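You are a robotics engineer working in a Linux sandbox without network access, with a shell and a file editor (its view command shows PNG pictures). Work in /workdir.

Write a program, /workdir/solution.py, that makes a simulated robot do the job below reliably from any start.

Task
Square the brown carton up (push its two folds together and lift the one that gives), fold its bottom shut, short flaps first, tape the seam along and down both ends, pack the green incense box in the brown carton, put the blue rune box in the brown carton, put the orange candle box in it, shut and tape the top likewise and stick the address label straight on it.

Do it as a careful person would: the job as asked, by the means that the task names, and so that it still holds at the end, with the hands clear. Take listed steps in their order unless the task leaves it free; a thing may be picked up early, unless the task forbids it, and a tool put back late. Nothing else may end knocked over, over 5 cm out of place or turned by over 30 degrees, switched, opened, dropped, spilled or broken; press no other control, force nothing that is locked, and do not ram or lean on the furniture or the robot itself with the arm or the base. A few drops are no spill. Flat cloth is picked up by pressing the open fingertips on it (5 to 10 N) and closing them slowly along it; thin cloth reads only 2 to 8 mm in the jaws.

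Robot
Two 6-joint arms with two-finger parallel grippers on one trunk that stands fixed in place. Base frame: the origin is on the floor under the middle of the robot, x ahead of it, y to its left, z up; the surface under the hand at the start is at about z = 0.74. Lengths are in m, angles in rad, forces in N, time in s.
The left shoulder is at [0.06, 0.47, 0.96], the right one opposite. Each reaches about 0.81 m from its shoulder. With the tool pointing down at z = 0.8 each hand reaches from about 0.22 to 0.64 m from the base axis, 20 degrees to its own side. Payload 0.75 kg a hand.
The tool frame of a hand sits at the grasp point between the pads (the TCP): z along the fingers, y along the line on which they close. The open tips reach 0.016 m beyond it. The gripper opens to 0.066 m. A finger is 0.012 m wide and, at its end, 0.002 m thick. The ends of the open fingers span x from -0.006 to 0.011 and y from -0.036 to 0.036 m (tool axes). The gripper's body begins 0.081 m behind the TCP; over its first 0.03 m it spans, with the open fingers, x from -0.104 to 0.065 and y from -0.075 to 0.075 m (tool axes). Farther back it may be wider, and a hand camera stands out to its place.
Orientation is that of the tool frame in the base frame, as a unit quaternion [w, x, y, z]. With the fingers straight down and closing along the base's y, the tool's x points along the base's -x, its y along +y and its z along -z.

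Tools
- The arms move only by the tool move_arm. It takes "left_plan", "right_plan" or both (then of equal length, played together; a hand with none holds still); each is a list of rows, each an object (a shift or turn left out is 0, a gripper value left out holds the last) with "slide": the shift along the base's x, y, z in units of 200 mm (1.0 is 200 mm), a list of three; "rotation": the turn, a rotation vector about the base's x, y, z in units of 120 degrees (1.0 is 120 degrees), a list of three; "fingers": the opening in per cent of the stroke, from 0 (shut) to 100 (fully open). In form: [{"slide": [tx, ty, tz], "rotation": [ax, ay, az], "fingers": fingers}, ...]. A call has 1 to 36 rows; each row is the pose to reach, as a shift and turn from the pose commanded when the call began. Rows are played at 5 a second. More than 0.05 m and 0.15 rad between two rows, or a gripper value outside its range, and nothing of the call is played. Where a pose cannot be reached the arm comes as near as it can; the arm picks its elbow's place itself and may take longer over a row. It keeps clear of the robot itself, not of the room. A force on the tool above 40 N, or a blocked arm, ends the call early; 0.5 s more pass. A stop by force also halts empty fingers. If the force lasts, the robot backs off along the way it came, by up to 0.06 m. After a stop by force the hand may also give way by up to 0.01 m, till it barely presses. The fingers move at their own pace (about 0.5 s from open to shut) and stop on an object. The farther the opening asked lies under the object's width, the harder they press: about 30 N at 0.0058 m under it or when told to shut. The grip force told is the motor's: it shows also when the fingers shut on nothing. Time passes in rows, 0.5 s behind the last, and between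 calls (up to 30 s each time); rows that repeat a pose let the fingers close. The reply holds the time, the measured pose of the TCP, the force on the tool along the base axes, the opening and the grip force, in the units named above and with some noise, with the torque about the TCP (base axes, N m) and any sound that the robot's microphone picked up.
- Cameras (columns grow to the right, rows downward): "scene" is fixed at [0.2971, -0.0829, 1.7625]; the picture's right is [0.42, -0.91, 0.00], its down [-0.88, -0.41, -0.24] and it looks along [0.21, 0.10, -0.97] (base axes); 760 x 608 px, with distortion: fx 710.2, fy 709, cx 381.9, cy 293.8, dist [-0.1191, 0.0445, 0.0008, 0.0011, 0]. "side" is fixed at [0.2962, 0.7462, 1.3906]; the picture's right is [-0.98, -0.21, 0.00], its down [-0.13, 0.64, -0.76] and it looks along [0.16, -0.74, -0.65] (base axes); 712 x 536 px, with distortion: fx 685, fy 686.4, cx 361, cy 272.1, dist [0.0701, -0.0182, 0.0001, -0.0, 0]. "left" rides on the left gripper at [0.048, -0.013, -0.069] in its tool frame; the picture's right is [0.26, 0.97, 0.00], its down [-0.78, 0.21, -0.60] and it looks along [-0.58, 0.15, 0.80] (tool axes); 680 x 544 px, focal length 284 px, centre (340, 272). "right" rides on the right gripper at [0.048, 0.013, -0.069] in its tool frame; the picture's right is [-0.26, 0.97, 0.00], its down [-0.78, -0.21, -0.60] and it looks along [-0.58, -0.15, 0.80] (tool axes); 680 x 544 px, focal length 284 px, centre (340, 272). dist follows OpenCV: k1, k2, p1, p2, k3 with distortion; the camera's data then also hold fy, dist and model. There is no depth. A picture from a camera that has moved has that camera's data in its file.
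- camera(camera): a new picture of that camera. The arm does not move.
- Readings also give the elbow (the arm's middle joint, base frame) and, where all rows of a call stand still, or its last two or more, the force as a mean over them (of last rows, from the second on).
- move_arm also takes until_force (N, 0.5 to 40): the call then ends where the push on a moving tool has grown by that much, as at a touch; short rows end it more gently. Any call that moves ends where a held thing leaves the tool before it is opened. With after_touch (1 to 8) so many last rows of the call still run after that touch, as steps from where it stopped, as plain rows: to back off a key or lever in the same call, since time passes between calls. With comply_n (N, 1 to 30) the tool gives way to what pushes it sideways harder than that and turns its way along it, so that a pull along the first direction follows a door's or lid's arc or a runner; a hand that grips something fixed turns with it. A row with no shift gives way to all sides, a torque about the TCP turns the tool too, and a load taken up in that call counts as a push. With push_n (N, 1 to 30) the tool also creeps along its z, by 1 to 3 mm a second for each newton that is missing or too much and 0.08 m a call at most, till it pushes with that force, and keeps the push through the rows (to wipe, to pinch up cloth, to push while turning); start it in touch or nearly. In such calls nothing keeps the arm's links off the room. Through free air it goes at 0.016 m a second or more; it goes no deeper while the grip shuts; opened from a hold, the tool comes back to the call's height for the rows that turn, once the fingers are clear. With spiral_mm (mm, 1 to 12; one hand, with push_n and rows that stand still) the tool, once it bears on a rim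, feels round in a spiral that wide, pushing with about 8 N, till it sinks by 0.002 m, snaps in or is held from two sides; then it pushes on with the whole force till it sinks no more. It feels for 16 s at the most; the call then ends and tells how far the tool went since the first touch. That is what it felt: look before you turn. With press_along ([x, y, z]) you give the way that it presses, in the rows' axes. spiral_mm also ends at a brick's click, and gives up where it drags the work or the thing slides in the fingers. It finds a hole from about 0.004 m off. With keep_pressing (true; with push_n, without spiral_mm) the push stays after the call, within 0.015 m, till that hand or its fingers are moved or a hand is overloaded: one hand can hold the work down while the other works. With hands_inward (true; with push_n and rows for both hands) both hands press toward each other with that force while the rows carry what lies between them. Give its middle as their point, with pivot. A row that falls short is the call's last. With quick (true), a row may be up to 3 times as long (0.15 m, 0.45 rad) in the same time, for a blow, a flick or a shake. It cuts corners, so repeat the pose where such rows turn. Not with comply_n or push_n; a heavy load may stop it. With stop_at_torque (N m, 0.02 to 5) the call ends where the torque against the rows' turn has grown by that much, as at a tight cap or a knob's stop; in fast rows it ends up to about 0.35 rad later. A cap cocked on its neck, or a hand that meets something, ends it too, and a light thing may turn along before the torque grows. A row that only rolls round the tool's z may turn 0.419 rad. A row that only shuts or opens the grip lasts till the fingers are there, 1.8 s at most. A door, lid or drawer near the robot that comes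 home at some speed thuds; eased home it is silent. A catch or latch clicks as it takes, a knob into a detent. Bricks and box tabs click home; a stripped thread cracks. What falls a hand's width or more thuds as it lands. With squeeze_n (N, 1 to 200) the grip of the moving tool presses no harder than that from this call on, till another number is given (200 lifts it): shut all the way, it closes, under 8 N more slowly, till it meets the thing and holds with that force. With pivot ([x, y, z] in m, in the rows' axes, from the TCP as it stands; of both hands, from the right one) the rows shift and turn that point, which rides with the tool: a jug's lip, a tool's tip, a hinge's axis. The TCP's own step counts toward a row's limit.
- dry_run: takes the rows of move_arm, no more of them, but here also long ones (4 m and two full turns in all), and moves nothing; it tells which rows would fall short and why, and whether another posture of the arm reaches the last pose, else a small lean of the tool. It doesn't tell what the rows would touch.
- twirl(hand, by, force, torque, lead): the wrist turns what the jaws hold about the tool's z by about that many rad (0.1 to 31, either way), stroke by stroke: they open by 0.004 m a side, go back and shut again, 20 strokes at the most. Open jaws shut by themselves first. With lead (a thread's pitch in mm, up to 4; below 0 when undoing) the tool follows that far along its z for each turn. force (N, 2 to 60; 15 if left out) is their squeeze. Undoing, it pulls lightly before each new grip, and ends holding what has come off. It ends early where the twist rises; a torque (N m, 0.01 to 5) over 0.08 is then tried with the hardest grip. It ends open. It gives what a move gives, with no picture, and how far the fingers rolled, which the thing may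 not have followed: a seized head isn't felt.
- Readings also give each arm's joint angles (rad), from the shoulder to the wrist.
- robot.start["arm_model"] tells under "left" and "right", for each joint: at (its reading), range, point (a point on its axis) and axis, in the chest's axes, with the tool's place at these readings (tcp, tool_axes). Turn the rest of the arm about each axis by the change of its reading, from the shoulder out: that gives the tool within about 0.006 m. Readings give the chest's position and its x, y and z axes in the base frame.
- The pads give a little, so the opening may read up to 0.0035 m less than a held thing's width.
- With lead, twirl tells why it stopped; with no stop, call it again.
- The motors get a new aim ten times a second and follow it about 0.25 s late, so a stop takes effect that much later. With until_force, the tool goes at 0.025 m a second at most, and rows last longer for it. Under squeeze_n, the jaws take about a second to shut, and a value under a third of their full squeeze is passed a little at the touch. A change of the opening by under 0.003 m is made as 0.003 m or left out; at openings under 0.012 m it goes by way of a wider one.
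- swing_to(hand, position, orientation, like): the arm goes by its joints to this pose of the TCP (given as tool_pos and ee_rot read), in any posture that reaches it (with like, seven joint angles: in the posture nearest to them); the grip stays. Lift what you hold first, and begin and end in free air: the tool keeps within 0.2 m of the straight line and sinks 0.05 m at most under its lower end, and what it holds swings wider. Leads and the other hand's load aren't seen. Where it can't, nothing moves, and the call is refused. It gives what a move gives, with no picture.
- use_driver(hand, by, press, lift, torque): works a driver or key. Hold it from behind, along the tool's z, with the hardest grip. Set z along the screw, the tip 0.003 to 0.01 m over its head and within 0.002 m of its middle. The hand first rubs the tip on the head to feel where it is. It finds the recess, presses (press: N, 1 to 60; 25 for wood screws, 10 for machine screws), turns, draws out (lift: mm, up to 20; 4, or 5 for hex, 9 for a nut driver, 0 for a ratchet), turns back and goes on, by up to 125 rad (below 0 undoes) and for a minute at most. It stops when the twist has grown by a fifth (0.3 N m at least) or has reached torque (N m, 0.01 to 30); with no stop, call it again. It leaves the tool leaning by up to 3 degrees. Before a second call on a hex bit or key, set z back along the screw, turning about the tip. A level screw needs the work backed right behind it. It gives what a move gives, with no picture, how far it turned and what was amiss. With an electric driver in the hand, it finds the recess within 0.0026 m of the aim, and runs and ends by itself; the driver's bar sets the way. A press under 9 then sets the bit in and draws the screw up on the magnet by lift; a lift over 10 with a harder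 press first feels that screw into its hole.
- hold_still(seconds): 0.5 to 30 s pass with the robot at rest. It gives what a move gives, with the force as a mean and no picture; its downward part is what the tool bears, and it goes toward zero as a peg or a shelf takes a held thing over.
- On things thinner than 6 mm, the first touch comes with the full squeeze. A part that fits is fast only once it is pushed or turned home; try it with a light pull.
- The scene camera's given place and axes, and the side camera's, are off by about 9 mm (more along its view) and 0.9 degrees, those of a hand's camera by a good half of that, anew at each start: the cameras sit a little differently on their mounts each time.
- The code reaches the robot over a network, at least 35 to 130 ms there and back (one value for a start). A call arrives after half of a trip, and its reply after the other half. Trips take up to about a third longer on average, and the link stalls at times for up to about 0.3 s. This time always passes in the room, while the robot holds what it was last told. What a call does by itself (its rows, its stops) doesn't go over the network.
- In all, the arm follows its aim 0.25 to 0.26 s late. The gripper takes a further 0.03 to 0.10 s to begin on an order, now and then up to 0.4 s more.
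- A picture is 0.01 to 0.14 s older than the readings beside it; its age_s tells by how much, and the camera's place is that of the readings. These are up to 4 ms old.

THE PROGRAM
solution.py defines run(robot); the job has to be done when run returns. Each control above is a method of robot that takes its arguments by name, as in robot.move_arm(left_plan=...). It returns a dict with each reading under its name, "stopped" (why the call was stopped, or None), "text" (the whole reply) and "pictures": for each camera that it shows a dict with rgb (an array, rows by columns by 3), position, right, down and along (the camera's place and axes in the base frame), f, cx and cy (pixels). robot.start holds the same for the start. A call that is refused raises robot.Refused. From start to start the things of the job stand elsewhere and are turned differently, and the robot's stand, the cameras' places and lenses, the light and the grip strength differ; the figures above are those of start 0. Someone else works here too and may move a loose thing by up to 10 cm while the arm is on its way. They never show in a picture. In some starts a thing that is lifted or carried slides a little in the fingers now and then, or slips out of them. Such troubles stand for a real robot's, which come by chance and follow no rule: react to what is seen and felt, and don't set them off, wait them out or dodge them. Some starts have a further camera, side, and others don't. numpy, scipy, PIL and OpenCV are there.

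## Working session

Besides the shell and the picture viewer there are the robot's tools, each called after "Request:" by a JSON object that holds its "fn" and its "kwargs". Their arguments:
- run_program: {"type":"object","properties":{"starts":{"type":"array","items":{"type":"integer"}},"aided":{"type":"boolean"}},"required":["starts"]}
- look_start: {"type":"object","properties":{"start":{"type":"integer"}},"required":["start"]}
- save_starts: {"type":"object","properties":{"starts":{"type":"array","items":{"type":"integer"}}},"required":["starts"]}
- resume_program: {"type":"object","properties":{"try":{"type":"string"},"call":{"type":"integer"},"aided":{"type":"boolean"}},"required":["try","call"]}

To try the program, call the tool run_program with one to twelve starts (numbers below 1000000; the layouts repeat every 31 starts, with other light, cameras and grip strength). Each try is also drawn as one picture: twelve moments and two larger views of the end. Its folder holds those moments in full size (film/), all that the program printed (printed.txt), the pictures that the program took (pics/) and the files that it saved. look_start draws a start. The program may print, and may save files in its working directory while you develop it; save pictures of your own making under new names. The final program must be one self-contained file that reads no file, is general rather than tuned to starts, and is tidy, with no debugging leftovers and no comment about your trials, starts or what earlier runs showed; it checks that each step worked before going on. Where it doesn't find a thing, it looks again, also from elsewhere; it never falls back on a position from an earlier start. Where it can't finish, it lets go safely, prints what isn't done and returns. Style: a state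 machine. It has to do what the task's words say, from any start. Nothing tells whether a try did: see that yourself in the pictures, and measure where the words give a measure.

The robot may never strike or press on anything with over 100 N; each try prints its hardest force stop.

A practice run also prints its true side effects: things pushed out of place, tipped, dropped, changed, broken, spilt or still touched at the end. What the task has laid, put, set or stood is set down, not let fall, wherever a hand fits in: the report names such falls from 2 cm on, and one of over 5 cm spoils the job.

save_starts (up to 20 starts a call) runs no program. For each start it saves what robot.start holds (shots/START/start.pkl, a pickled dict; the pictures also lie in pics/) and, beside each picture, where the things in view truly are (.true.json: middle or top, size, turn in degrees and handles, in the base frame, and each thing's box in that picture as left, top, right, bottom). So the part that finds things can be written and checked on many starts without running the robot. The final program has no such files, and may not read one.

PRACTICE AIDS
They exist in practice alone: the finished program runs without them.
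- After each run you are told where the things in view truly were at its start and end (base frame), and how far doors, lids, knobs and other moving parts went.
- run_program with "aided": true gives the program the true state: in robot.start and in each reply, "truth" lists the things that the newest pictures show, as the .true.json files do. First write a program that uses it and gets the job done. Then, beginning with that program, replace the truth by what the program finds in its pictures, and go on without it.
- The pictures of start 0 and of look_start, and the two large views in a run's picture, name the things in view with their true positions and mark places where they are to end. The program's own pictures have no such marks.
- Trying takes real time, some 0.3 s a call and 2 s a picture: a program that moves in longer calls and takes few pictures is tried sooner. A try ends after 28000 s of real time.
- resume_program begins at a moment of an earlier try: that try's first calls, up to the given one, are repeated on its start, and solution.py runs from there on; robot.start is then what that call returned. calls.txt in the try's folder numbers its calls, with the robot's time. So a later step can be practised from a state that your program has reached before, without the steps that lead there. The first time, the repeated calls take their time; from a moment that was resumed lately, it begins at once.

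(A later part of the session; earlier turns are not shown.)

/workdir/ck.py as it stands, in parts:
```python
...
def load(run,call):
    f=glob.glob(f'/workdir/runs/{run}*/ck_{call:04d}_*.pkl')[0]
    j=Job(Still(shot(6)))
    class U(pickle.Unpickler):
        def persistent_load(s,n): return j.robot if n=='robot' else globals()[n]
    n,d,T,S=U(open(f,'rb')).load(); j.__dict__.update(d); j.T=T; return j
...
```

```bash
cd /workdir; cat p/h_tape.py p/i_pack.py
```

```text
# ------------------------------------------------------------------ taping

ON_WALL, ON_TOP, DOWN_THE_END = HALF_LENGTH + ROLLER, BOARD - 0.0005 + ROLLER, -0.058
SLIPPING = (0.005, 0.001, 0.005, 0.02, 0.12, 0.02)      # spreads of a thing's pose between the fingers


def gun_grip(lean):
    """The tool in the gun's frame, holding the handle as near to the roll as leaves that free to turn."""
    return touch(Pose(), vec(-0.1865 + 0.0009 * lean, 0.032, -0.0245 + 0.0001 * abs(lean)), aim(0, lean, 180)).pose


def taping(top, grasp, low):
    """The gun hand's steps: up the right end and to the middle; on, down the left end at a low slope, and the cut."""
    def at(x, z, slope, ahead=0.0, down=0.0):
        gun = top @ Pose((x, 0, z), Rx(rad(-90)) @ Rz(rad(180 - slope)))
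        return Step(gun @ grasp.inv(), top.R @ vec(ahead, 0, -down), grasp.p)

    first = [at(-ON_WALL - 0.02, DOWN_THE_END, 92), at(-ON_WALL, DOWN_THE_END, 92), at(-ON_WALL, DOWN_THE_END, 92, 4.5),
             at(-ON_WALL, 0, 92, 4.5), at(-0.125, 0.008, 92, 2), at(-0.123, 0.016, 92), at(-0.118, 0.021, 92),
             at(-0.112, 0.021, 92), at(-0.108, ON_TOP, 92), at(-0.108, ON_TOP, 92, 0, 6), at(0, ON_TOP, 92, 0, 6)]
    second = [at(0.054, ON_TOP, 73 + low / 2 - 20, 0, 6), at(0.108, ON_TOP, low + 15, 0, 6), at(0.118, ON_TOP, low + 10, 0, 2),
              at(0.13, 0.012, low + 4), at(0.136, 0, low), at(0.134, -0.005, low), at(ON_WALL, -0.006, low),
              at(ON_WALL, -0.006, low, -5), at(ON_WALL, DOWN_THE_END, low, -5), at(ON_WALL, DOWN_THE_END, 68, -4),
              at(ON_WALL + 0.04, DOWN_THE_END, 68), at(ON_WALL + 0.045, 0.04, 70)]
    return first, second


def holding_shut(top, lean):
    """The other hand's steps: its open fingers press both long flaps down, one on either side of the seam."""
    def at(x, z, force=0.0):
        return touch(top, vec(x, 0, z), aim(180, lean), REAR_CORNER, -Z * force)

    return [at(0.05, 0.075), at(0.05, 0.05), at(0.05, 0.003, 15), at(0.06, 0.04), at(0.1, 0.05)]


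def bracing(top, heading, lean):
    """Then it steadies the carton from the far flap, beside the tape."""
    def at(z, force=0.0):
        return touch(top, vec(-0.03, -0.058, z), aim(heading, lean), REAR_CORNER, -Z * force)

    return [at(0.035), at(0.003), at(0.003, 15), at(0.003), at(0.04)]


class TapeWork(CartonWork):
    """Fetching the tape gun, taping the seam with it and putting it back."""

    def __init__(self, robot):
        super().__init__(robot)
        self.gun_home = None

    def regrasp(self, arm, views):
        """Learn from pictures how the thing in a hand lies between the fingers; tells how well they then agree."""
        held = Thing(arm.thing.name, arm.thing.parts, arm.grasp)
        held.put(arm.pose, SLIPPING)
        fit([held], views, self.things, (16, 8, 4, 2))
        share = agreement(held, views, self.things)
        if share > SURE * 0.8:
            arm.carry(arm.thing, arm.pose.inv() @ held.pose)
        return share

    def take(self, arm, thing, grasp, least):
        """Close a hand on a thing that it has been put around."""
        self.grip([arm], 0)
        if arm.width < least:
            raise Trouble(f"the {arm.hand} hand has missed the {thing.name}")
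        arm.carry(thing, grasp)
        self.things.remove(thing)

    def release(self, arm, opening):
        arm.carry(None)
        self.grip([arm], opening)

    # -------------------------------------------------------------- the gun

    def leverage(self, postures):
        """The torque (N m) with which the gun's weight would twist it between the fingers in these postures."""
        R = self.right.fk(postures).R
        return np.abs((np.cross(R @ self.right.load[1], Z) * R[..., 1]).sum(-1)) * self.gun.weight

    def carry_gun(self, posture):
        most = max(0.22, self.leverage(np.array([self.right.goal, posture])).max() + 0.015)
        self.travel(self.right, posture, allowed=lambda postures: self.leverage(postures).max() < most)

    def tipping(self, home, grasp, twist, towards, tilt):
        """Steps from over the lying gun to the lifted one. It is rolled onto its edge first, so that it hangs in line.

        Where the wrist cannot turn far enough, it is twisted a little about the grip.
        """
        home = home @ flat_pose(*grasp.inv().p[:2], rad(twist)) @ Pose(-grasp.inv().p * (1, 1, 0))
        corners, side = np.vstack([part.corners() for part in self.gun.parts]), Rz(rad(towards)) @ X
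        pivot, steps = corners[np.argmax(corners @ (side - Z))], []
        for angle in np.linspace(0, rad(tilt), 6):
            gun = Pose(pivot, rv(np.cross(Z, side) * angle)) @ Pose(-pivot)
            gun = gun.moved(Z * (corners[:, 2].min() - (gun @ corners)[:, 2].min()))
            steps.append(Step(home @ gun @ grasp.inv()))
        back = unit((self.right.shoulder - steps[-1].pose.p) * (1, 1, 0))
        return ([steps[0].moved(home.R @ vec(-0.005, 0, 0.055))] + steps
                + [steps[-1].moved(Z * 0.04 + back * 0.01), steps[-1].moved(Z * 0.1 + back * 0.03)])

    def gun_way(self, home, grasps):
        """The best way to take the gun from a pose, or lay it there, with one of these grasps."""
        arm, gun = self.right, self.gun
        solids, touchable = self.surroundings(gun, self.carton, *self.trays), [self.table] + solids_of(self.trays)
        held = np.vstack([part.placed(grasps[0]).balls() for part in gun.parts])

        def room(postures):
            return np.minimum(clearance(arm.cover(postures, 0.04), solids, touchable),
                              clearance(arm.cover(postures, 0.02, held), solids) + 0.005)

        def cost(k, twist, towards, tilt):
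            return 0.03 * k + 0.005 * abs(twist) + 0.002 * abs(abs(towards) - 92) + 0.007 * abs(tilt - 60) + 0.03 * (towards > 0)

        options = around(range(len(grasps)), (0, 8, -8, 15, -15), (-92, -105, -80, 92, 105, 80), (60, 52, 45))
        way = best_way(arm, lambda k, *rest: self.tipping(home, grasps[k], *rest), options, room, cost)
        if way is None:
            raise Trouble("the tape gun is out of reach")
        return way

    def fetching(self):
        """The best way to take the gun from where it lies, and the grasp that it gives."""
        grasps = [gun_grip(lean).inv() for lean in (-5, -15, 5)]
        way = self.gun_way(self.gun.pose, grasps)
        return way, grasps[way.option[0]]

    def take_gun(self):
        arm, gun = self.right, self.gun
        self.spot(gun)
        way, grasp = self.fetching()
        self.approach({arm: way}, 0.04)
        self.confirm(gun, arm)
        steps = self.tipping(gun.pose, grasp, *way.option[1:])
        self.follow({arm: [steps[1].toward(steps[0], 0.25)]}, 0.015)
        self.settle(arm)
        self.follow({arm: [steps[1].moved(-Z * 0.001)]}, 0.004)
        self.gun_home = gun.pose
        self.take(arm, gun, grasp, 0.012)
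        arm.load = (Z * 4, grasp @ vec(-0.175, 0.04, 0))
        self.follow({arm: steps[2:-2]}, 0.01)
        arm.carry(gun, grasp)
        self.follow({arm: steps[-2:]}, 0.012)

    def put_gun_back(self):
        arm, gun = self.right, self.gun
        way = self.gun_way(self.gun_home, [arm.grasp])
        self.carry_gun(way.postures[-1])
        self.follow({arm: [way.steps[-2], way.steps[-3].moved(Z * 0.012)]}, 0.02)
        self.settle(arm)
        self.follow({arm: way.steps[-3:-2]}, 0.004)
        arm.load = (Z * 4, arm.grasp @ vec(-0.175, 0.04, 0))
        self.follow({arm: way.steps[-4:0:-1]}, 0.01)
        laid = arm.aim @ arm.grasp
        gun.put(flat_pose(*laid.p[:2], laid.yaw))
        self.release(arm, 0.04)
        self.follow({arm: way.steps[:1]})
        self.things.append(gun)
        self.rest(arm)

    # -------------------------------------------------------------- the seam

    def taping_ways(self, grasp):
        """Ways for the gun hand, and for the other one holding and bracing."""
        left, right, carton = self.left, self.right, self.carton
        if abs(wrap(carton.ground.yaw - rad(150))) > rad(25):
            raise Trouble("the carton is turned the wrong way for taping")
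        held, right.held = right.held, None
        try:
            tape = self.plan(right, lambda low: sum(taping(carton.top, grasp, low), []), around((25, 32, 40)),
                             strays(25, [0.005]), moving=[carton])
        finally:
            right.held = held
        hold = self.plan(left, lambda lean: holding_shut(carton.top, lean), around((50, 58, 42)), strays(50, [0.004]),
                         moving=[carton], opening=STROKE)
        brace = self.plan(left, lambda *option: bracing(carton.top, *option), around((135, 150, 120), (58, 50, 66)),
                          strays((135, 58), (0.003, 0.004)), moving=[carton])
        return {"tape": tape, "hold": hold, "brace": brace}

    def taping_place(self):
        def place(ahead, aside, turn):
            return flat_pose(max(0.435, self.edge + 0.08) + ahead, aside, rad(150 + turn))

        return self.place_for(partial(self.taping_ways, self.fetching()[1]),
                              around((0, 0.025, -0.02), (-0.06, -0.03, -0.09, 0, 0.03), (0, 8, -8, -16)), place,
                              strays((0, -0.06, 0), (3, 2, 0.008)))

    def tape(self):
        left, right, carton = self.left, self.right, self.carton
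        self.carry_gun(self.taping_ways(right.grasp)["tape"].postures[0])
        self.settle(right)
        self.regrasp(right, [self.picture(right.camera), self.picture(self.scene)])
        tape, hold, brace = self.taping_ways(right.grasp).values()
        holds = self.come_to(carton, {left: hold}, STROKE)[left]
        (first, second), braces = taping(carton.top, right.grasp, *tape.option), brace.anew()
        self.follow({left: holds[1:3]}, 0.006)
        carton.expect(**{name: (90, 0) for name in carton.FLAPS})
        self.follow({right: first[:1]})
        self.settle(right)
        self.follow({right: first[1:]}, 0.007)
        self.follow({left: holds[3:]}, opening=0)
        self.travel(left, brace.postures[0], 0)
        self.follow({left: braces[1:3]}, 0.008)
        self.follow({right: second}, 0.007)
        self.follow({left: braces[3:]}, 0.01)


# ------------------------------------------------------------------ packing and labelling

FLOOR = -HEIGHT + 0.0045        # of the carton's inside, from its top
BERTHS = {"green incense box": (0, 0.048), "blue rune box": (-0.042, -0.02), "orange candle box": (0.048, -0.02)}


def box_grip(box, lean, roll, along, tilt=0):
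    """The tool in a box's frame, holding it across its width. Tilted sideways, it rights the box as it closes."""
    return touch(Pose(), vec(along, 0, box.parts[0].half[2] - 0.017), Rx(rad(tilt)) @ aim(0, lean, roll)).pose


def label_grip(frame, x, z, pitch, roll):
    """The fingertips, one over the other, at a place along a label's frame."""
    return touch(frame, vec(x, 0, z), aim(0, 90 - pitch, roll))


class PackWork(TapeWork):
    """Putting the boxes into the carton and the label onto it."""

    def stowing(self, arm, box, grasp):
        """The best way to set a box, held so, down at its berth in the carton; None if there is none."""
        half, (x, y), top = box.parts[0].half, BERTHS[box.name], self.carton.top

        def make(tilt, pitch, turn, shift, sideways):
            R = Rx(rad(tilt)) @ Ry(rad(pitch)) @ Rz(rad(turn))
            down = Step(top @ Pose((x + shift, y + sideways, FLOOR + np.abs(R[2]) @ half + 0.002), R) @ grasp.inv())
            above = down.moved(Z * 0.075 - top.R @ Y * y * 0.3)
            return [above.moved(Z * 0.06), above, down.moved(Z * 0.02), down]

        solids, opening = self.obstacles(), 2 * half[1] + 0.008
        options = around((0, 8, 16, 24, -8, -16), (0, 7, -7), (0, 180), (0, 0.01, -0.01), (0, -0.006 * np.sign(y)))
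        return best_way(arm, make, options, lambda q: clearance(arm.cover(q, opening), solids),
                        strays((0, 0, 0, 0, 0), (0.002, 0.008, 0, 2, 4)), least=-0.002, enough=0.007)

    def pick(self, box):
        self.spot(box)
        arm, half = self.arm_for(box), box.parts[0].half
        grips = around((10, 20, 0, 30, 40), (0, 180), (0, -half[0] * 0.35))
        stowings = {grip: self.stowing(arm, box, box_grip(box, *grip).inv()) for grip in grips}

        def make(turn, tilt, *grip):
            step = Step(box.pose @ Pose(R=Rz(rad(turn))) @ box_grip(box, *grip, tilt))
            return [step.backed(0.04), step, step.moved(Z * 0.03).backed(0.02), step.moved(Z * 0.05).backed(0.06)]

        turns = (0, 180) if half[0] > half[1] else (0, 90, 180, 270)
        options = [(*way, *grip) for way in around(turns, (0, 9, -9, 17, -17)) for grip in grips if stowings[grip]]
        opening = min(STROKE, 2 * half[1] + 0.02)
        way = self.plan(arm, make, options,
                        lambda turn, tilt, *grip: 0.2 - stowings[grip].merit + 0.001 * grip[0] + abs(grip[2]) + 0.006 * abs(tilt),
                        enough=0.008, opening=opening, moving=[box], touching=self.trays)
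        steps = self.come_to(box, {arm: way}, opening)[arm]
        self.follow({arm: [steps[1].backed(0.025)]}, 0.012)
        self.settle(arm)
        self.follow({arm: steps[1:2]}, 0.007)
        self.take(arm, box, box_grip(box, *way.option[2:]).inv(), 2 * half[1] - 0.008)
        self.follow({arm: steps[2:]}, 0.012)

    def stow(self, arm):
        box, carton = arm.thing, self.carton
        way = self.stowing(arm, box, arm.grasp)
        if way is None:
            raise Trouble(f"there is no way into the carton for the {box.name}")
        self.approach({arm: way}, None)
        self.confirm(carton)
        self.follow({arm: way.steps[1:2]}, 0.015)
        self.settle(arm)
        self.follow({arm: way.steps[2:]}, 0.008)
        placed = carton.top.inv() @ arm.aim @ arm.grasp
        self.release(arm, 2 * box.parts[0].half[1] + 0.008)
        self.follow({arm: way.steps[2::-1]}, 0.015)
        carton.contents[box] = flat_pose(*placed.p[:2], placed.yaw, FLOOR + box.parts[0].half[2])
        self.watch(**{name: (carton.flap(name), 6) for name in carton.FLAPS})

    # -------------------------------------------------------------- the label

    def sticking(self, turn, side, pitch, roll):
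        """The left hand's steps to lay the hanging label on the carton, far end first, and to let go of it."""
        frame = self.carton.top @ flat_pose(0, 0.028 * side, rad(turn), BOARD)
        arc = [(LABEL_LENGTH / 2 - math.sqrt(0.01 - z * z), z) for z in (0.05, 0.03, 0.013)]
        return frame, [label_grip(frame, x, z, pitch, roll) for x, z in [(-0.02, 0.11), (-0.02, 0.068)] + arc
                       + [(-0.075, 0.016), (-0.12, 0.06)]]

    def label(self):
        left, right, feeder = self.left, self.right, self.feeder
        self.spot(feeder)

        def peeling(pitch, roll):
            return [label_grip(feeder.pose, x, z, pitch, roll) for x, z in (
                (-0.08, 0.02), (-0.07, 0), (-0.044, 0), (-0.046, 0.03), (-0.05, 0.06), (-0.06, 0.1), (-0.09, 0.15))]

        peel = self.plan(left, peeling, around((30, 22, 40), (90, -90)), strays((30, 0), (0.005, 0)), opening=0.02,
                         touching=[feeder])
        self.approach({left: peel}, 0.02)
        self.confirm(feeder, left)
        steps = peeling(*peel.option)
        self.follow({left: steps[1:2]}, 0.01)
        self.settle(left)
        self.follow({left: steps[2:3]}, 0.006)
        self.grip([left], 0)
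        self.follow({left: steps[3:]}, 0.006)

        lay = self.plan(left, lambda *option: self.sticking(*option, *peel.option)[1], around((180, 0), (1, -1)),
                        touching=[self.carton])
        frame, steps = self.sticking(*lay.option, *peel.option)
        self.approach({left: lay}, None)
        self.confirm(self.carton)
        self.follow({left: steps[1:-2]}, 0.005)

        def dab(x, heading, lean):
            return [touch(frame, vec(x, 0, z), aim(heading, lean), REAR_CORNER, -Z * force)
                    for z, force in ((0.03, 0), (0, 0), (0, 6), (0, 6), (0, 0), (0.012, 0))]

        press = self.plan(right, partial(dab, 0.04), around((180, 150, 210, 120, 90), (45, 35, 55)), strays((180, 45), (0.001, 0.003)),
                          touching=[self.carton], other=left.balls())
        self.approach({right: press}, 0)
        self.follow({right: press.steps[1:4]}, 0.008)
        self.grip([left], 0.012)
        self.follow({left: steps[-2:]}, 0.006)
        self.rest(left)
        self.follow({right: press.steps[4:] + [step for x in (0.01, -0.02, -0.048) for step in dab(x, *press.option)[1:]]}, 0.008)
```

```bash
cd /workdir; cat p/j_job.py p/z_dbg.py; cat mk.sh res.sh sl.sh show.sh; ls; ls ex; ls runs 2>/dev/null | tail
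```

```text
# ------------------------------------------------------------------ the job

class State(Enum):
    SURVEY = "find the things"
    LINE_UP = "line the flat carton up"
    SQUARE = "square the carton"
    STAND = "stand the carton up"
    TURN = "turn the carton"
    SHORT_FLAPS = "fold the short flaps"
    LONG_FLAPS = "fold the long flaps"
    TAKE_GUN = "take the tape gun"
    TAPE = "tape the seam"
    PUT_GUN = "put the tape gun back"
    TIP_OVER = "tip the carton over"
    SPREAD = "spread the top flaps"
    PICK = "pick a box up"
    STOW = "put a box into the carton"
    LABEL = "stick the label on"
    RECOVER = "let go and look again"
    DONE = "done"


class Job(PackWork):
    """The state machine. Each state acts and looks at the outcome; what is seen decides on the next state."""

    def __init__(self, robot):
        super().__init__(robot)
        self.surveyed = self.taped = self.labelled = False
        self.goal = None                # footing that the carton is to be turned to
        self.visits = Counter()

    @property
    def unpacked(self):
        return [box for box in self.boxes if box not in self.carton.contents]

    def unspread(self):
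        return next((names for names in (("far", "near"), ("left", "right")) if max(map(self.carton.flap, names)) > -25), None)

    def after_turn(self, place, state):
        """That state, unless the carton has to be taken to a place first."""
        self.goal = place
        return state if place is None else State.LINE_UP if self.carton.lying else State.TURN

    def off_station(self):
        """The station if the carton stands too far from it; else None."""
        shift, turn = self.footing.gap(self.station())
        return None if shift < 0.03 and turn < rad(9) else self.station()

    def due(self):
        """The state that comes next, by what is known of the things."""
        carton, holder = self.carton, next((arm for arm in self.arms if arm.thing), None)
        if not self.surveyed:
            return State.SURVEY
        if holder and holder.thing is self.gun:
            return State.PUT_GUN if self.taped else State.TAPE
        if holder:
            return State.STOW
        if carton.skew < 65:
            return self.after_turn(self.berth() if carton.skew < 20 else None, State.SQUARE)
        if carton.lying:
            return State.STAND
        if carton.bottom_shut and self.unpacked:
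            return self.after_turn(self.off_station(), State.SPREAD if self.unspread() else State.PICK)
        if not self.taped:
            if min(carton.flap("left"), carton.flap("right")) < 58:
                return self.after_turn(self.off_station(), State.SHORT_FLAPS)
            if min(carton.flap("near"), carton.flap("far")) < 35:
                return self.after_turn(self.off_station(), State.LONG_FLAPS)
            return self.after_turn(self.taping_place(), State.TAKE_GUN)
        if not carton.bottom_shut:
            return self.after_turn(self.tipping_place(), State.TIP_OVER)
        return State.DONE if self.labelled else State.LABEL

    def do(self, state):
        {State.SURVEY: self.begin, State.LINE_UP: lambda: self.line_up(self.goal), State.SQUARE: self.square, State.STAND: self.stand,
         State.TURN: lambda: self.turn(self.goal), State.SHORT_FLAPS: self.fold_short_flaps,
         State.LONG_FLAPS: self.fold_long_flaps, State.TAKE_GUN: self.take_gun, State.TAPE: self.seal,
         State.PUT_GUN: self.end_taping, State.TIP_OVER: self.turn_over, State.SPREAD: lambda: self.spread(self.unspread()),
         State.PICK: lambda: self.pick(self.unpacked[0]), State.STOW: lambda: self.stow(self.left if self.left.thing else self.right),
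         State.LABEL: self.finish, State.RECOVER: self.recover}[state]()

    def begin(self):
        for arm in self.arms:
            self.swing(arm, arm.q - vec(0, 0.03, 0, 0, 0, 0))
        self.rest()
        self.survey()
        self.surveyed = True

    def seal(self):
        self.tape()
        self.taped = True

    def end_taping(self):
        self.put_gun_back()
        self.watch(near=(90, 15), far=(90, 15))

    def turn_over(self):
        self.tip_over()
        self.taped = False

    def finish(self):
        self.label()
        self.labelled = True

    def recover(self):
        for arm in self.arms:
            if not arm.thing:
                if arm.width > 0.001:
                    self.grip([arm], min(STROKE, arm.width + 0.02))
                self.withdraw(arm)
        if self.surveyed:
            self.watch(**{name: (self.carton.flap(name), 25) for name in self.carton.FLAPS})

    def run(self):
        state = self.due()
        while state is not State.DONE:
            self.visits[state] += 1
            if self.visits[state] > 9:
                print("Not done: I could not", state.value)
                break
            try:
                self.do(state)
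                state = self.due()
            except Trouble as trouble:
                print(f"Trouble as I tried to {state.value}: {trouble}")
                state = State.RECOVER
        self.rest()


def run(robot):
    Job(robot).run()


# ---- debugging aids (development builds only)
import base64, io, pickle, time, traceback, zlib
np.set_printoptions(precision=4, suppress=True, linewidth=170)
_LOG = open('log.txt', 'w')
def log(*a): print(*a, file=_LOG); _LOG.flush()
REC, TRUTH, LIVE, CALL0, RESUME, OPT = [], {}, set(), [0], None, {'stop': None, 'side': False, 'hook': None}
def ncall(): return CALL0[0] + len(REC)
def _see(r):
    if 'truth' in r:
        LIVE.clear()
        for t in r['truth']: TRUTH[t['name']] = t; LIVE.add(t['name']); SEEN[t['name']] = ncall()
SEEN = {}
_call = Body.call
def _dcall(self, name, **kw):
    try: r = _call(self, name, **kw)
    except Trouble as e: REC.append((name, None, {})); log('  #%d' % ncall(), e); raise
    REC.append((name, kw.get('camera'), {k: v for k, v in r.items() if k not in ('pictures', 'text')}))
    _see(r)
    if r.get('stopped'): log('  #%d STOP' % ncall(), r['stopped'][:150])
    for k in r:
        if ('reach' in k or 'hear' in k) and r[k]: log('  #%d' % ncall(), k, r[k])
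    return r
Body.call = _dcall
def tground(t, turn=0): return flat_pose(t['centre'][0], t['centre'][1], rad(t['yaw'] + turn))
def mm(v): return '(' + ','.join('%.0f' % (x * 1e3) for x in v) + ')'
def true_carton(since=0):
    T = {n: t for n, t in TRUTH.items() if n.startswith('brown carton') and 'inside' not in n}; W = ['left', 'right', 'front', 'back']
    live = [n for n in T if SEEN[n] >= ncall() - since or n in LIVE]
    if len(live) < 3: return None
    walls = sorted([n for n in T if n.endswith('wall')], key=lambda n: -SEEN[n])
    th = 90 if not walls else 180 - T[walls[0]]['now'] if 'back' in walls[0] else T[walls[0]]['now']
    c, pts, fl = Carton(), {}, {}
    for end, s in (('bottom', 1), ('top', -1)):
        fl[end] = [T.get(f'brown carton {w} {end} flap', {'now': 0})['now'] for w in W]; c.form.value[:] = [th] + fl[end]; S = c.shape()
        for i, w in enumerate(W):
            pts['brown carton' if w == 'front' else f'brown carton {w} wall'] = S[i].pose.p; pts[f'brown carton {w} {end} flap'] = S[4 + i].pose.p * (1, 1, s)
    a, d = np.array([pts[n] for n in live]), np.array([T[n]['centre'] for n in live])
    R = Rotation.align_vectors(d - d.mean(0), a - a.mean(0))[0].as_matrix()
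    return Pose(d.mean(0) - R @ a.mean(0), R) @ Pose(-X * WIDTH / 2 * math.cos(rad(th))), th, fl
def report(j, since=3):
    c = j.carton; s = f"M {mm(c.middle.p)} h{deg(c.ground.yaw):.0f} " + ' '.join('%.0f' % v for v in c.form.value); t = true_carton(since)
    if t:
        P, th, fl = t; tilt = deg(math.acos(min(1, np.abs(P.R[2]).max()))); f = fl['top' if c.bottom_shut else 'bottom']; o = fl['bottom' if c.bottom_shut else 'top']
        if c.bottom_shut: f = [f[0], f[1], f[3], f[2]]
        s += f" | T d{mm(c.middle.p - P.p)} dh{deg(wrap(c.ground.yaw - P.yaw)):.1f} tilt{tilt:.0f} {th:.0f} " + ' '.join('%.0f' % v for v in f) + ' / ' + ' '.join('%.0f' % v for v in o)
    return s
def st(a): return f"{a.hand[0]} tip{mm(a.pose @ TIP)} err{mm(a.pose @ TIP - a.aim @ TIP)} w{a.width * 1e3:.1f}"
def _wrap(cls, name, after):
    f = getattr(cls, name)
    def g(self, *a, **k):
        r = f(self, *a, **k); after(self, r, *a, **k); return r
    setattr(cls, name, g)
SHARES = []
_wrap(Cell, 'track', lambda j, r, th, *a, **k: SHARES.append(r))
_wrap(Cell, 'confirm', lambda j, r, th, *a: NOTES.append('cf%.2f' % SHARES[-1]))
_wrap(Cell, 'watch', lambda j, r, **k: NOTES.append('w%.2f' % SHARES[-1]))
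_wrap(Body, 'feel', lambda j, r, *a: NOTES.append('feel' + mm(r.values())))
_wrap(TapeWork, 'regrasp', lambda j, r, *a: NOTES.append('rg%.2f' % r))
NOTES = []
class _P(pickle.Pickler):
    def persistent_id(s, o):
        if o is s.robot: return 'robot'
        if isinstance(o, type) and globals().get(o.__name__) is o and o.__module__ == Pose.__module__: return o.__name__
class _U(pickle.Unpickler):
    def persistent_load(s, n): return s.robot if n == 'robot' else globals()[n]
def checkpoint(j, name):
    with open('ck_%04d_%s.pkl' % (ncall(), name), 'wb') as f: p = _P(f, 4); p.robot = j.robot; p.dump((ncall(), {k: v for k, v in j.__dict__.items() if not callable(v)}, TRUTH, SEEN))
_do = Job.do
class Halt(BaseException): pass
def _ddo(self, state):
    if OPT['stop'] and OPT['stop'](self, state): checkpoint(self, state.name); raise Halt
    checkpoint(self, state.name); n = ncall(); NOTES.clear()
    try: _do(self, state)
    except Trouble as e:
        tb = traceback.extract_tb(e.__traceback__); log(f'{n} {state.name} TROUBLE #{ncall()} {e}', [f.name for f in tb[1:] if f.name not in ('g', 'do', '<lambda>')][-3:], *NOTES, 'last%.2f' % (SHARES or [0])[-1], report(self)); raise
    log(f'{n} {state.name}', *NOTES, report(self))
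Job.do = _ddo
def side(j):
    try: j.call('camera', camera='side')
    except Trouble: j.call('camera', camera='scene')
def restore(robot):
    u = _U(io.BytesIO(zlib.decompress(base64.b64decode(RESUME)))); u.robot = robot; n, d, T, S = u.load(); CALL0[0] = n; TRUTH.update(T); SEEN.update(S)
    class Blank:
        start = None
    j = Job.__new__(Job); keep = Body.__init__; Body.__init__ = lambda s, r: None; Job.__init__(j, robot); Body.__init__ = keep; j.__dict__.update(d)
    for old, new in zip([j.gun, j.feeder, j.leaflet] + j.boxes, [make_gun(), make_feeder(), make_leaflet()] + [make_box(n) for n in BOXES]): old.parts = new.parts
    return j
def run(robot):
    _see(robot.start); j = restore(robot) if RESUME else Job(robot)
    try: (OPT['hook'] or Job.run)(j)
    except Halt: pass
    except Exception: log(traceback.format_exc())
    finally: checkpoint(j, 'END'); pickle.dump(({k: v for k, v in robot.start.items() if k not in ('pictures', 'text')}, REC), open('rec.pkl', 'wb')); log('calls', ncall(), 'cpu %.0f' % time.process_time())
#!/bin/bash
cat p/[a-y]_*.py p/z_dbg.py "$@" > solution.py; python3 -m py_compile solution.py
#!/bin/bash
# res.sh RUN CALL [python lines]: build a solution that goes on from a checkpoint
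f=$(ls runs/$1*/ck_$(printf %04d $2)_*.pkl | head -1); echo $f
python3 -c "
import sys,zlib,base64; print('RESUME =',repr(base64.b64encode(zlib.compress(open('$f','rb').read())).decode()))" > v/res.py
shift; shift; for l in "$@"; do if [ -f "$l" ]; then cat "$l"; else echo "$l"; fi; done >> v/res.py
./mk.sh v/res.py
#!/bin/bash
# sl.sh [n]: the logs of the last n tries
for d in $(ls -d runs/*/ | sort | tail -${1:-1}); do echo "== $d"; cut -c1-${W:-200} $d/log.txt | grep -E "${G:-.}"; grep -v "^Trouble" $d/printed.txt | tail -4 | cut -c1-300; done
#!/bin/bash
# show.sh [cols] [scale] [grep]
d=$(./last.sh); cut -c1-220 $d/log.txt; cat $d/printed.txt | tail -8 | cut -c1-300
python3 mosaic.py v/m.png ${1:-4} ${2:-0.6} $(ls $d/pics/*.png | grep -v /000_ | grep -E "${3:-.}" | tail -${4:-12})
__pycache__
an1.py
an10.py
an11.py
an12.py
an2.py
an3.py
an4.py
an5.py
an6.py
an7.py
an8.py
an9.py
ck.py
core.py
crop.py
ed.py
ex
last.sh
lib.py
mk.sh
mosaic.py
off.py
old
p
par.sh
pics
rd.py
res.sh
runs
sent.py
shots
show.sh
sl.sh
solution.py
src
start0
t1.py
t10.py
t11.py
t12.py
t2.py
t3.py
t4.py
t5.py
t6.py
t7.py
t8.py
t8b.py
t9.py
v
cl.py
cl2.py
d1.py
e10.py
e11.py
e12.py
e13.py
e14.py
e15.py
e16.py
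e17.py
e18.py
e19.py
e2.py
e20.py
e21.py
e22.py
e23.py
e24.py
e25.py
e26.py
e27.py
e28.py
e29.py
e3.py
e30.py
e31.py
e32.py
e33.py
e34.py
e35.py
e36.py
e37.py
e38.py
e39.py
e4.py
e40.py
e41.py
e42.py
e5.py
e6.py
e7.py
e8.py
e9.py
fl.py
fl2.py
fl3.py
fold.py
gun.py
gun2.py
lb.py
pk.py
sent.py
sq.py
tp.py
066_start6
067_start6
068_start33
068_start42
068_start6
069_start6
070_start6
071_start33
071_start42
071_start6
```

```bash
cd /workdir; W=260 ./sl.sh 3; ls runs/071_start33 | head -60
```

```text
== runs/071_start33/
0 SURVEY M (467,10,818) h90 2 0 0 0 0 | T d(2,-0,-0) dh-0.1 tilt0 2 0 -0 0 0 / 0 -0 0 0
   press gap (-2) l tip(467,204,742) err(-0,2,0) w0.0 r tip(463,-175,748) err(-4,5,-2) w0.0
   break gap (-1) l tip(467,194,742) err(0,3,0) w0.0 r tip(464,-158,829) err(-2,4,-1) w0.0
50 SQUARE cf0.91 feel(-0,1) w0.97 M (468,3,818) h91 77 0 0 0 0 | T d(1,1,0) dh-0.2 tilt0 77 0 -0 0 0 / 0 -0 0 0
79 STAND cf0.82 w0.94 M (422,1,866) h91 87 -9 -8 -1 1 | T d(3,1,-0) dh0.0 tilt0 87 -9 -9 1 0 / 0 -0 1 0
101 SHORT_FLAPS cf0.88 w0.88 M (422,2,866) h91 87 66 63 -1 1 | T d(2,1,-0) dh-0.1 tilt0 87 65 63 -2 -1 / 0 -0 1 1
116 LONG_FLAPS cf0.77 w0.91 M (417,11,866) h97 87 78 78 47 54 | T d(2,2,-0) dh0.2 tilt0 89 88 88 47 52 / 0 -0 -0 2
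150 TURN cf0.84 w0.89 M (487,17,866) h147 87 78 78 47 54 | T d(2,1,0) dh-0.1 tilt0 89 88 88 47 52 / 0 -0 -0 1
171 TAKE_GUN cf0.87 M (487,17,866) h147 87 78 78 47 54 | T d(2,1,0) dh-0.1 tilt0 89 88 88 47 52 / 0 -0 -0 1
  #202 heard rip, rip
  #204 heard snap, rip
  #207 heard rip, rip, rip, rip, rip
  #208 heard rip, rip
  #210 heard snap
186 TAPE rg0.61 cf0.85 M (489,16,866) h147 87 90 90 90 90 | T d(6,2,0) dh-0.3 tilt0 89 90 90 90 90 / 0 -0 -0 0
  #213 swing_to was refused: it found no way there; nothing moved
211 PUT_GUN TROUBLE #213 swing_to was refused: it found no way there; nothing moved ['swing', '_dcall', 'call'] last0.85 M (489,16,866) h147 87 90 90 90 90 | T d(6,2,0) dh-0.3 tilt0 89 90 90 90 90 / 0 -0 -0 0
213 RECOVER w0.83 M (487,12,866) h148 87 78 60 91 90 | T d(4,-2,0) dh0.1 tilt0 89 90 90 90 90 / 0 -0 -0 0
217 PUT_GUN w0.74 M (487,13,866) h147 87 78 60 54 79 | T d(4,-1,0) dh-0.6 tilt0 89 90 90 90 90 / 0 -0 2 0
232 TURN TROUBLE #232 the right arm has no way to do this ['clamping_ways', 'plan_both', 'plan'] last0.74 M (487,13,866) h147 87 78 60 54 79 | T d(4,-1,0) dh-0.6 tilt0 89 90 90 90 90 / 0 -0 2 0
calls 232 cpu 51
== runs/071_start42/
0 SURVEY M (491,-35,818) h90 2 0 0 0 0 | T d(-0,6,-0) dh0.8 tilt0 2 0 -0 0 0 / 0 -0 0 0
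50 LINE_UP cf0.99 w0.94 M (468,-50,818) h89 2 0 0 0 0 | T d(-0,7,-0) dh0.6 tilt0 2 0 -0 0 0 / 0 -0 0 0
   press gap (-2) l tip(470,144,742) err(3,2,1) w0.0 r tip(464,-235,749) err(-3,4,-1) w0.0
   break gap (-2) l tip(469,133,742) err(2,3,0) w0.0 r tip(464,-217,834) err(-3,5,3) w0.0
64 SQUARE cf0.85 feel(0,2) w0.94 M (464,-60,818) h90 78 0 0 0 0 | T d(0,7,-0) dh0.7 tilt0 77 0 -0 0 0 / 0 -0 0 0
93 STAND cf0.75 w0.94 M (426,2,866) h90 88 -8 -8 0 2 | T d(-1,7,-0) dh0.2 tilt0 87 -9 -8 1 0 / 0 -0 1 0
114 SHORT_FLAPS cf0.92 w0.86 M (429,7,866) h92 88 65 54 0 2 | T d(-1,7,-0) dh0.5 tilt0 89 65 54 -1 0 / 0 -0 2 1
129 SHORT_FLAPS cf0.83 w0.85 M (430,4,866) h92 88 64 64 0 2 | T d(-2,7,0) dh0.3 tilt0 87 65 64 -2 1 / 0 -0 2 1
143 LONG_FLAPS cf0.71 w0.93 M (426,12,866) h98 88 78 78 48 52 | T d(-1,8,0) dh0.6 tilt0 88 88 88 47 53 / 0 -0 -1 2
178 TURN cf0.95 w0.84 M (412,-101,866) h153 88 78 78 48 52 | T d(-1,8,0) dh-0.5 tilt0 88 88 88 47 52 / 0 -0 -1 1
200 TAKE_GUN cf0.85 M (412,-101,866) h153 88 78 78 48 52 | T d(-1,8,0) dh-0.5 tilt0 88 88 88 47 52 / 0 -0 -1 1
  #238 heard rip
  #240 heard rip
218 TAPE rg0.65 cf0.97 M (412,-102,866) h154 88 90 90 90 90 | T d(36,-118,0) dh23.6 tilt0 89 88 88 52 53 / 0 -0 0 1
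  #249 swing_to was refused: it found no way there; nothing moved
247 PUT_GUN TROUBLE #249 swing_to was refused: it found no way there; nothing moved ['swing', '_dcall', 'call'] last0.97 M (412,-102,866) h154 88 90 90 90 90 | T d(35,-118,0) dh23.9 tilt0 89 88 88 52 53 / 0 -0 0 1
249 RECOVER w0.87 M (377,22,866) h131 88 28 60 52 54 | T d(-0,6,0) dh0.8 tilt0 89 88 88 52 53 / 0 -0 0 1
253 PUT_GUN w0.81 M (375,22,866) h131 88 28 60 52 54 | T d(-2,7,0) dh0.7 tilt0 89 88 88 52 53 / 0 -0 0 1
267 TURN cf0.77 w0.70 M (441,-1,866) h91 88 28 60 52 54 | T d(0,7,-0) dh0.6 tilt0 89 88 88 51 52 / 0 -0 0 1
286 TIP_OVER cf0.80 w0.86 M (467,2,818) h89 88 0 0 1 -3 | T d(-2,9,-0) dh-0.4 tilt0 89 0 -0 1 0 / 88 88 51 51
301 STAND TROUBLE #325 the carton is not as expected ['stand', 'watch'] cf0.72 last0.26 M (471,-3,793) h89 90 -15 -4 -3 2 | T d(-1,12,-45) dh0.6 tilt6 90 -9 -9 1 0 / 87 87 50 54
calls 325 cpu 70
== runs/071_start6/
0 SURVEY M (464,-38,818) h90 2 0 0 0 0 | T d(-0,2,-0) dh-0.1 tilt0 2 0 -0 0 0 / 0 -0 0 0
   press gap (-0) l tip(465,157,744) err(1,4,0) w0.0 r tip(461,-224,747) err(-3,4,-1) w0.0
   break gap (1) l tip(467,145,744) err(3,3,0) w0.0 r tip(462,-209,828) err(-2,2,-0) w0.0
50 SQUARE cf0.89 feel(2,-1) w0.99 M (463,-46,818) h90 78 0 0 0 0 | T d(-0,3,-0) dh-0.1 tilt0 78 0 -0 0 0 / 0 -0 0 0
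77 STAND cf0.80 w0.98 M (422,4,866) h90 88 -8 -10 -1 -1 | T d(0,3,-0) dh0.0 tilt0 89 -8 -8 1 0 / 0 -0 0 0
99 SHORT_FLAPS cf0.95 w0.95 M (423,2,866) h90 88 64 62 -1 -1 | T d(1,2,-0) dh-0.1 tilt0 87 65 62 -2 -1 / 0 -0 1 1
114 LONG_FLAPS cf0.77 w0.93 M (418,7,866) h95 88 78 78 48 53 | T d(-0,2,0) dh-0.1 tilt0 88 88 89 47 53 / 0 -0 0 2
147 TURN cf0.92 w0.15 M (502,38,866) h151 88 78 78 48 53 | T d(-1,3,0) dh-0.1 tilt0 88 88 88 47 52 / 0 -0 -0 1
169 TAKE_GUN cf0.61 M (502,38,866) h151 88 78 78 48 53 | T d(-1,3,0) dh-0.1 tilt0 88 88 88 47 52 / 0 -0 -0 1
  #210 STOP stopped in row 33 (right hand): the arm was blocked; the commanded pose is now the measured one
186 TAPE TROUBLE #210 stopped in row 33 (right hand): the arm was blocked; the commanded pose is now the measured one ['follow', 'play', 'check'] rg0.38 cf0.86 last0.86 M (503,38,866) h151 88 90 90 90 90 | T d(23,28,0) dh2.8 tilt1 89 88 88 52 52 / 0 -0 0 -1
  #212 STOP stopped in row 4 (left hand): the force on the tool passed its limit at 40 N (the readings are from after the stop); the commanded pose is now the mea
210 RECOVER TROUBLE #212 stopped in row 4 (left hand): the force on the tool passed its limit at 40 N (the readings are from after the stop); the commanded pose is now the measured one ['pass_through', 'play', 'check'] last0.86 M (503,38,866) h151 88 90 90 90 
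calls 212 cpu 44
calls.txt
ck_0000_SURVEY.pkl
ck_0050_SQUARE.pkl
ck_0079_STAND.pkl
ck_0101_SHORT_FLAPS.pkl
ck_0116_LONG_FLAPS.pkl
ck_0150_TURN.pkl
ck_0171_TAKE_GUN.pkl
ck_0186_TAPE.pkl
ck_0211_PUT_GUN.pkl
ck_0213_RECOVER.pkl
ck_0217_PUT_GUN.pkl
ck_0232_END.pkl
ck_0232_RECOVER.pkl
ck_0232_TURN.pkl
film
film.png
log.txt
pics
printed.txt
rec.pkl
solution.py
```

View /workdir/start0/pics/000_side.png

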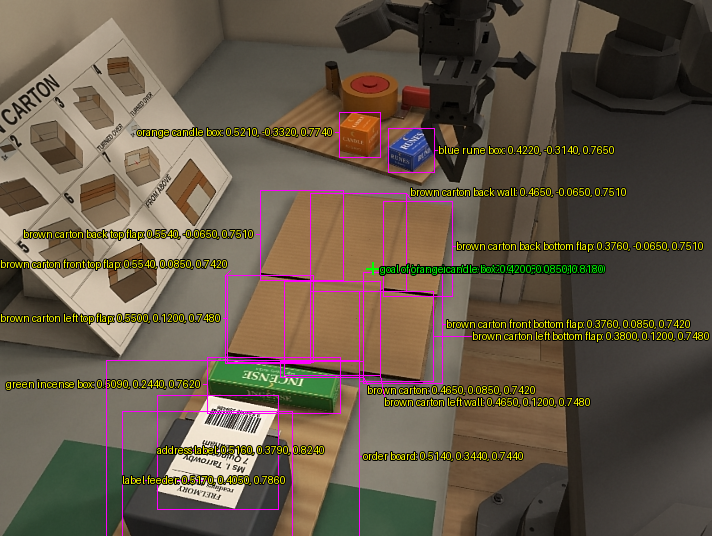

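```bash
cd /workdir; cat t12.py ck.py rd.py; cat ex/tp.py | head -80; python3 - <<'E'
import pickle
s,R=pickle.load(open('runs/071_start33/rec.pkl','rb'))
names=set()
for i,(n,c,r) in enumerate(R):
    for t in r.get('truth',[]):
        if t['name'] not in names and ('tape' in t['name'] or 'label' in t['name']): names.add(t['name']); print(i+1,t)
E
```

```text
exec(open('/workdir/ck.py').read())
ims=[]
for r,c in (('071_start6',186),('071_start33',186),('071_start42',218)):
    j=load(r,c); rec=pickle.load(open(f'runs/{r}/rec.pkl','rb'))[1]
    k=next(i+1 for i in range(c,len(rec)) if rec[i][0]=='camera'); V=views_of(j,r,[k,k+1]); a=j.right
    held=Thing('g',j.gun.parts,a.grasp); held.put(a.pose,SLIPPING); p0=held.pose
    t=V[0].truth.get('red tape gun') or V[1].truth.get('red tape gun')
    print(r,k,{x:t[x] for x in t if x not in('name','box')})
    im0=draw(V[0],[held],1,3,j.things+[held])
    fit([held],V,j.things,(16,8,4,2)); print(' fit',(held.shift.value*[1e3,1e3,1e3,57,57,57]).round(1),[round(agreement(held,[v],j.things),2) for v in V],'centre before/after',p0@vec(-0.141,0.05,0),held.pose@vec(-0.141,0.05,0))
    s=draw(V[1],[held],2,3,j.things+[held]); u=np.int32(V[1].project(held.centre)*2); s=np.pad(s,((300,300),(300,300),(0,0)))[u[1]+300-272:u[1]+300+272,u[0]+300-250:u[0]+300+250]
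    ims.append(np.hstack([im0,draw(V[0],[held],1,3,j.things+[held]),s]))
cv2.imwrite('v/m.png',cv2.resize(np.vstack(ims),None,fx=0.8,fy=0.8,interpolation=cv2.INTER_AREA))
"""load a checkpoint offline"""
exec(open('/workdir/core.py').read())
import io,__main__
def load(run,call):
    f=glob.glob(f'/workdir/runs/{run}*/ck_{call:04d}_*.pkl')[0]
    j=Job(Still(shot(6)))
    class U(pickle.Unpickler):
        def persistent_load(s,n): return j.robot if n=='robot' else globals()[n]
    n,d,T,S=U(open(f,'rb')).load(); j.__dict__.update(d); j.T=T; return j
def views_of(j,run,calls):
    """the pictures of these calls as views, with j's calibration"""
    d=glob.glob(f'/workdir/runs/{run}*')[0]; start,rec=pickle.load(open(d+'/rec.pkl','rb')); out=[]
    files=[f for f in sorted(glob.glob(d+'/pics/*.png'),key=lambda f:int(f.split('/')[-1].split('_')[0])) if '/000_' not in f]
    base=min(int(os.path.basename(f)[3:7]) for f in glob.glob(d+'/ck_*.pkl')); n=sum(r[0]=='camera' and bool(r[2]) for r in rec); files=files[len(files)-n:]; k=0
    if 'left_tool_pos' in start:
        for a in j.arms: a.take(start)
    for i,(name,cam,r) in enumerate(rec[:max(calls)-base]):
        if 'left_tool_pos' in r:
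            for a in j.arms: a.take(r)
        if name=='camera' and r:
            if base+i+1 in calls: v=View({'scene':j.scene,'side':Camera('side'),'left':j.left.camera,'right':j.right.camera}[cam],pic(files[k]),j.arms); v.truth={t['name']:t for t in r.get('truth',[])}; v.file=files[k]; out.append(v)
            k+=1
    return out
import pickle,sys,glob,numpy as np
d=glob.glob(f'/workdir/runs/{sys.argv[1]}*')[0]; s,rec=pickle.load(open(d+'/rec.pkl','rb')); n0=len(open(d+'/calls.txt').read().strip().split('\n'))-len(rec)
for i in range(int(sys.argv[2]),int(sys.argv[3])+1):
    name,cam,r=rec[i-1-n0]
    if 'left_tool_pos' in r: print(i,'%.0f'%r['time'],*[f"| {h[0]} {np.round(np.array(r[h+'_tool_pos'])*1e3).astype(int)} F{np.round(r[h+'_wrist_force']).astype(int)} w{r[h+'_gripper_width']*1e3:.1f}" for h in (sys.argv[4:] or ('left','right'))])
    else: print(i,name,cam)
GRIP46=Pose((-0.179,0.0333,-0.006),rv(vec(-3.111,-0.0092,-0.4108)))
def hold(U,x,z,F=0,lean=50): return at_pt(U@vec(x,0,z),U.R@aim(180,lean),RC),-Z*F,RC
def gp(U,grip,x,z,psi,F=(0,0),y=0):
    return Pose(U@vec(x,y,z),gunR(deg(U.yaw),psi))@grip,U.R@vec(F[0],0,F[1]),grip.inv().p
def rollat(b,U,grip): return np.round((U.inv()@b.right.pose@grip.inv()).p*1e3,1)
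GRIP50=Pose((-0.1843+0.001,0.0323,-0.0106+0.003),rv(vec(3.1382,-0.0036,0.1447)))
def brace(U,z,F=0,x=-0.03): return at_pt(U@vec(x,-0.058,z),U.R@aim(135,58),RC),-Z*F,RC
1 {'name': 'address label', 'centre': [0.522, 0.383, 0.824], 'size': [0.076, 0.114, 0.0], 'yaw': -89.0, 'tilt': 0, 'foot_top_z': [0.823, 0.825]}
1 {'name': 'label feeder', 'centre': [0.548, 0.384, 0.786], 'size': [0.12, 0.118, 0.075], 'yaw': -90.0, 'tilt': 0, 'foot_top_z': [0.749, 0.824]}
27 {'name': 'tape gun board', 'centre': [0.525, -0.437, 0.744], 'size': [0.27, 0.34, 0.009], 'yaw': -11.0, 'tilt': 0, 'foot_top_z': [0.74, 0.749]}
31 {'name': 'red tape gun', 'centre': [0.585, -0.449, 0.778], 'size': [0.307, 0.125, 0.058], 'yaw': 89.0, 'tilt': 0, 'foot_top_z': [0.749, 0.807], 'handles': [[0.601, -0.543, 0.778]]}
```

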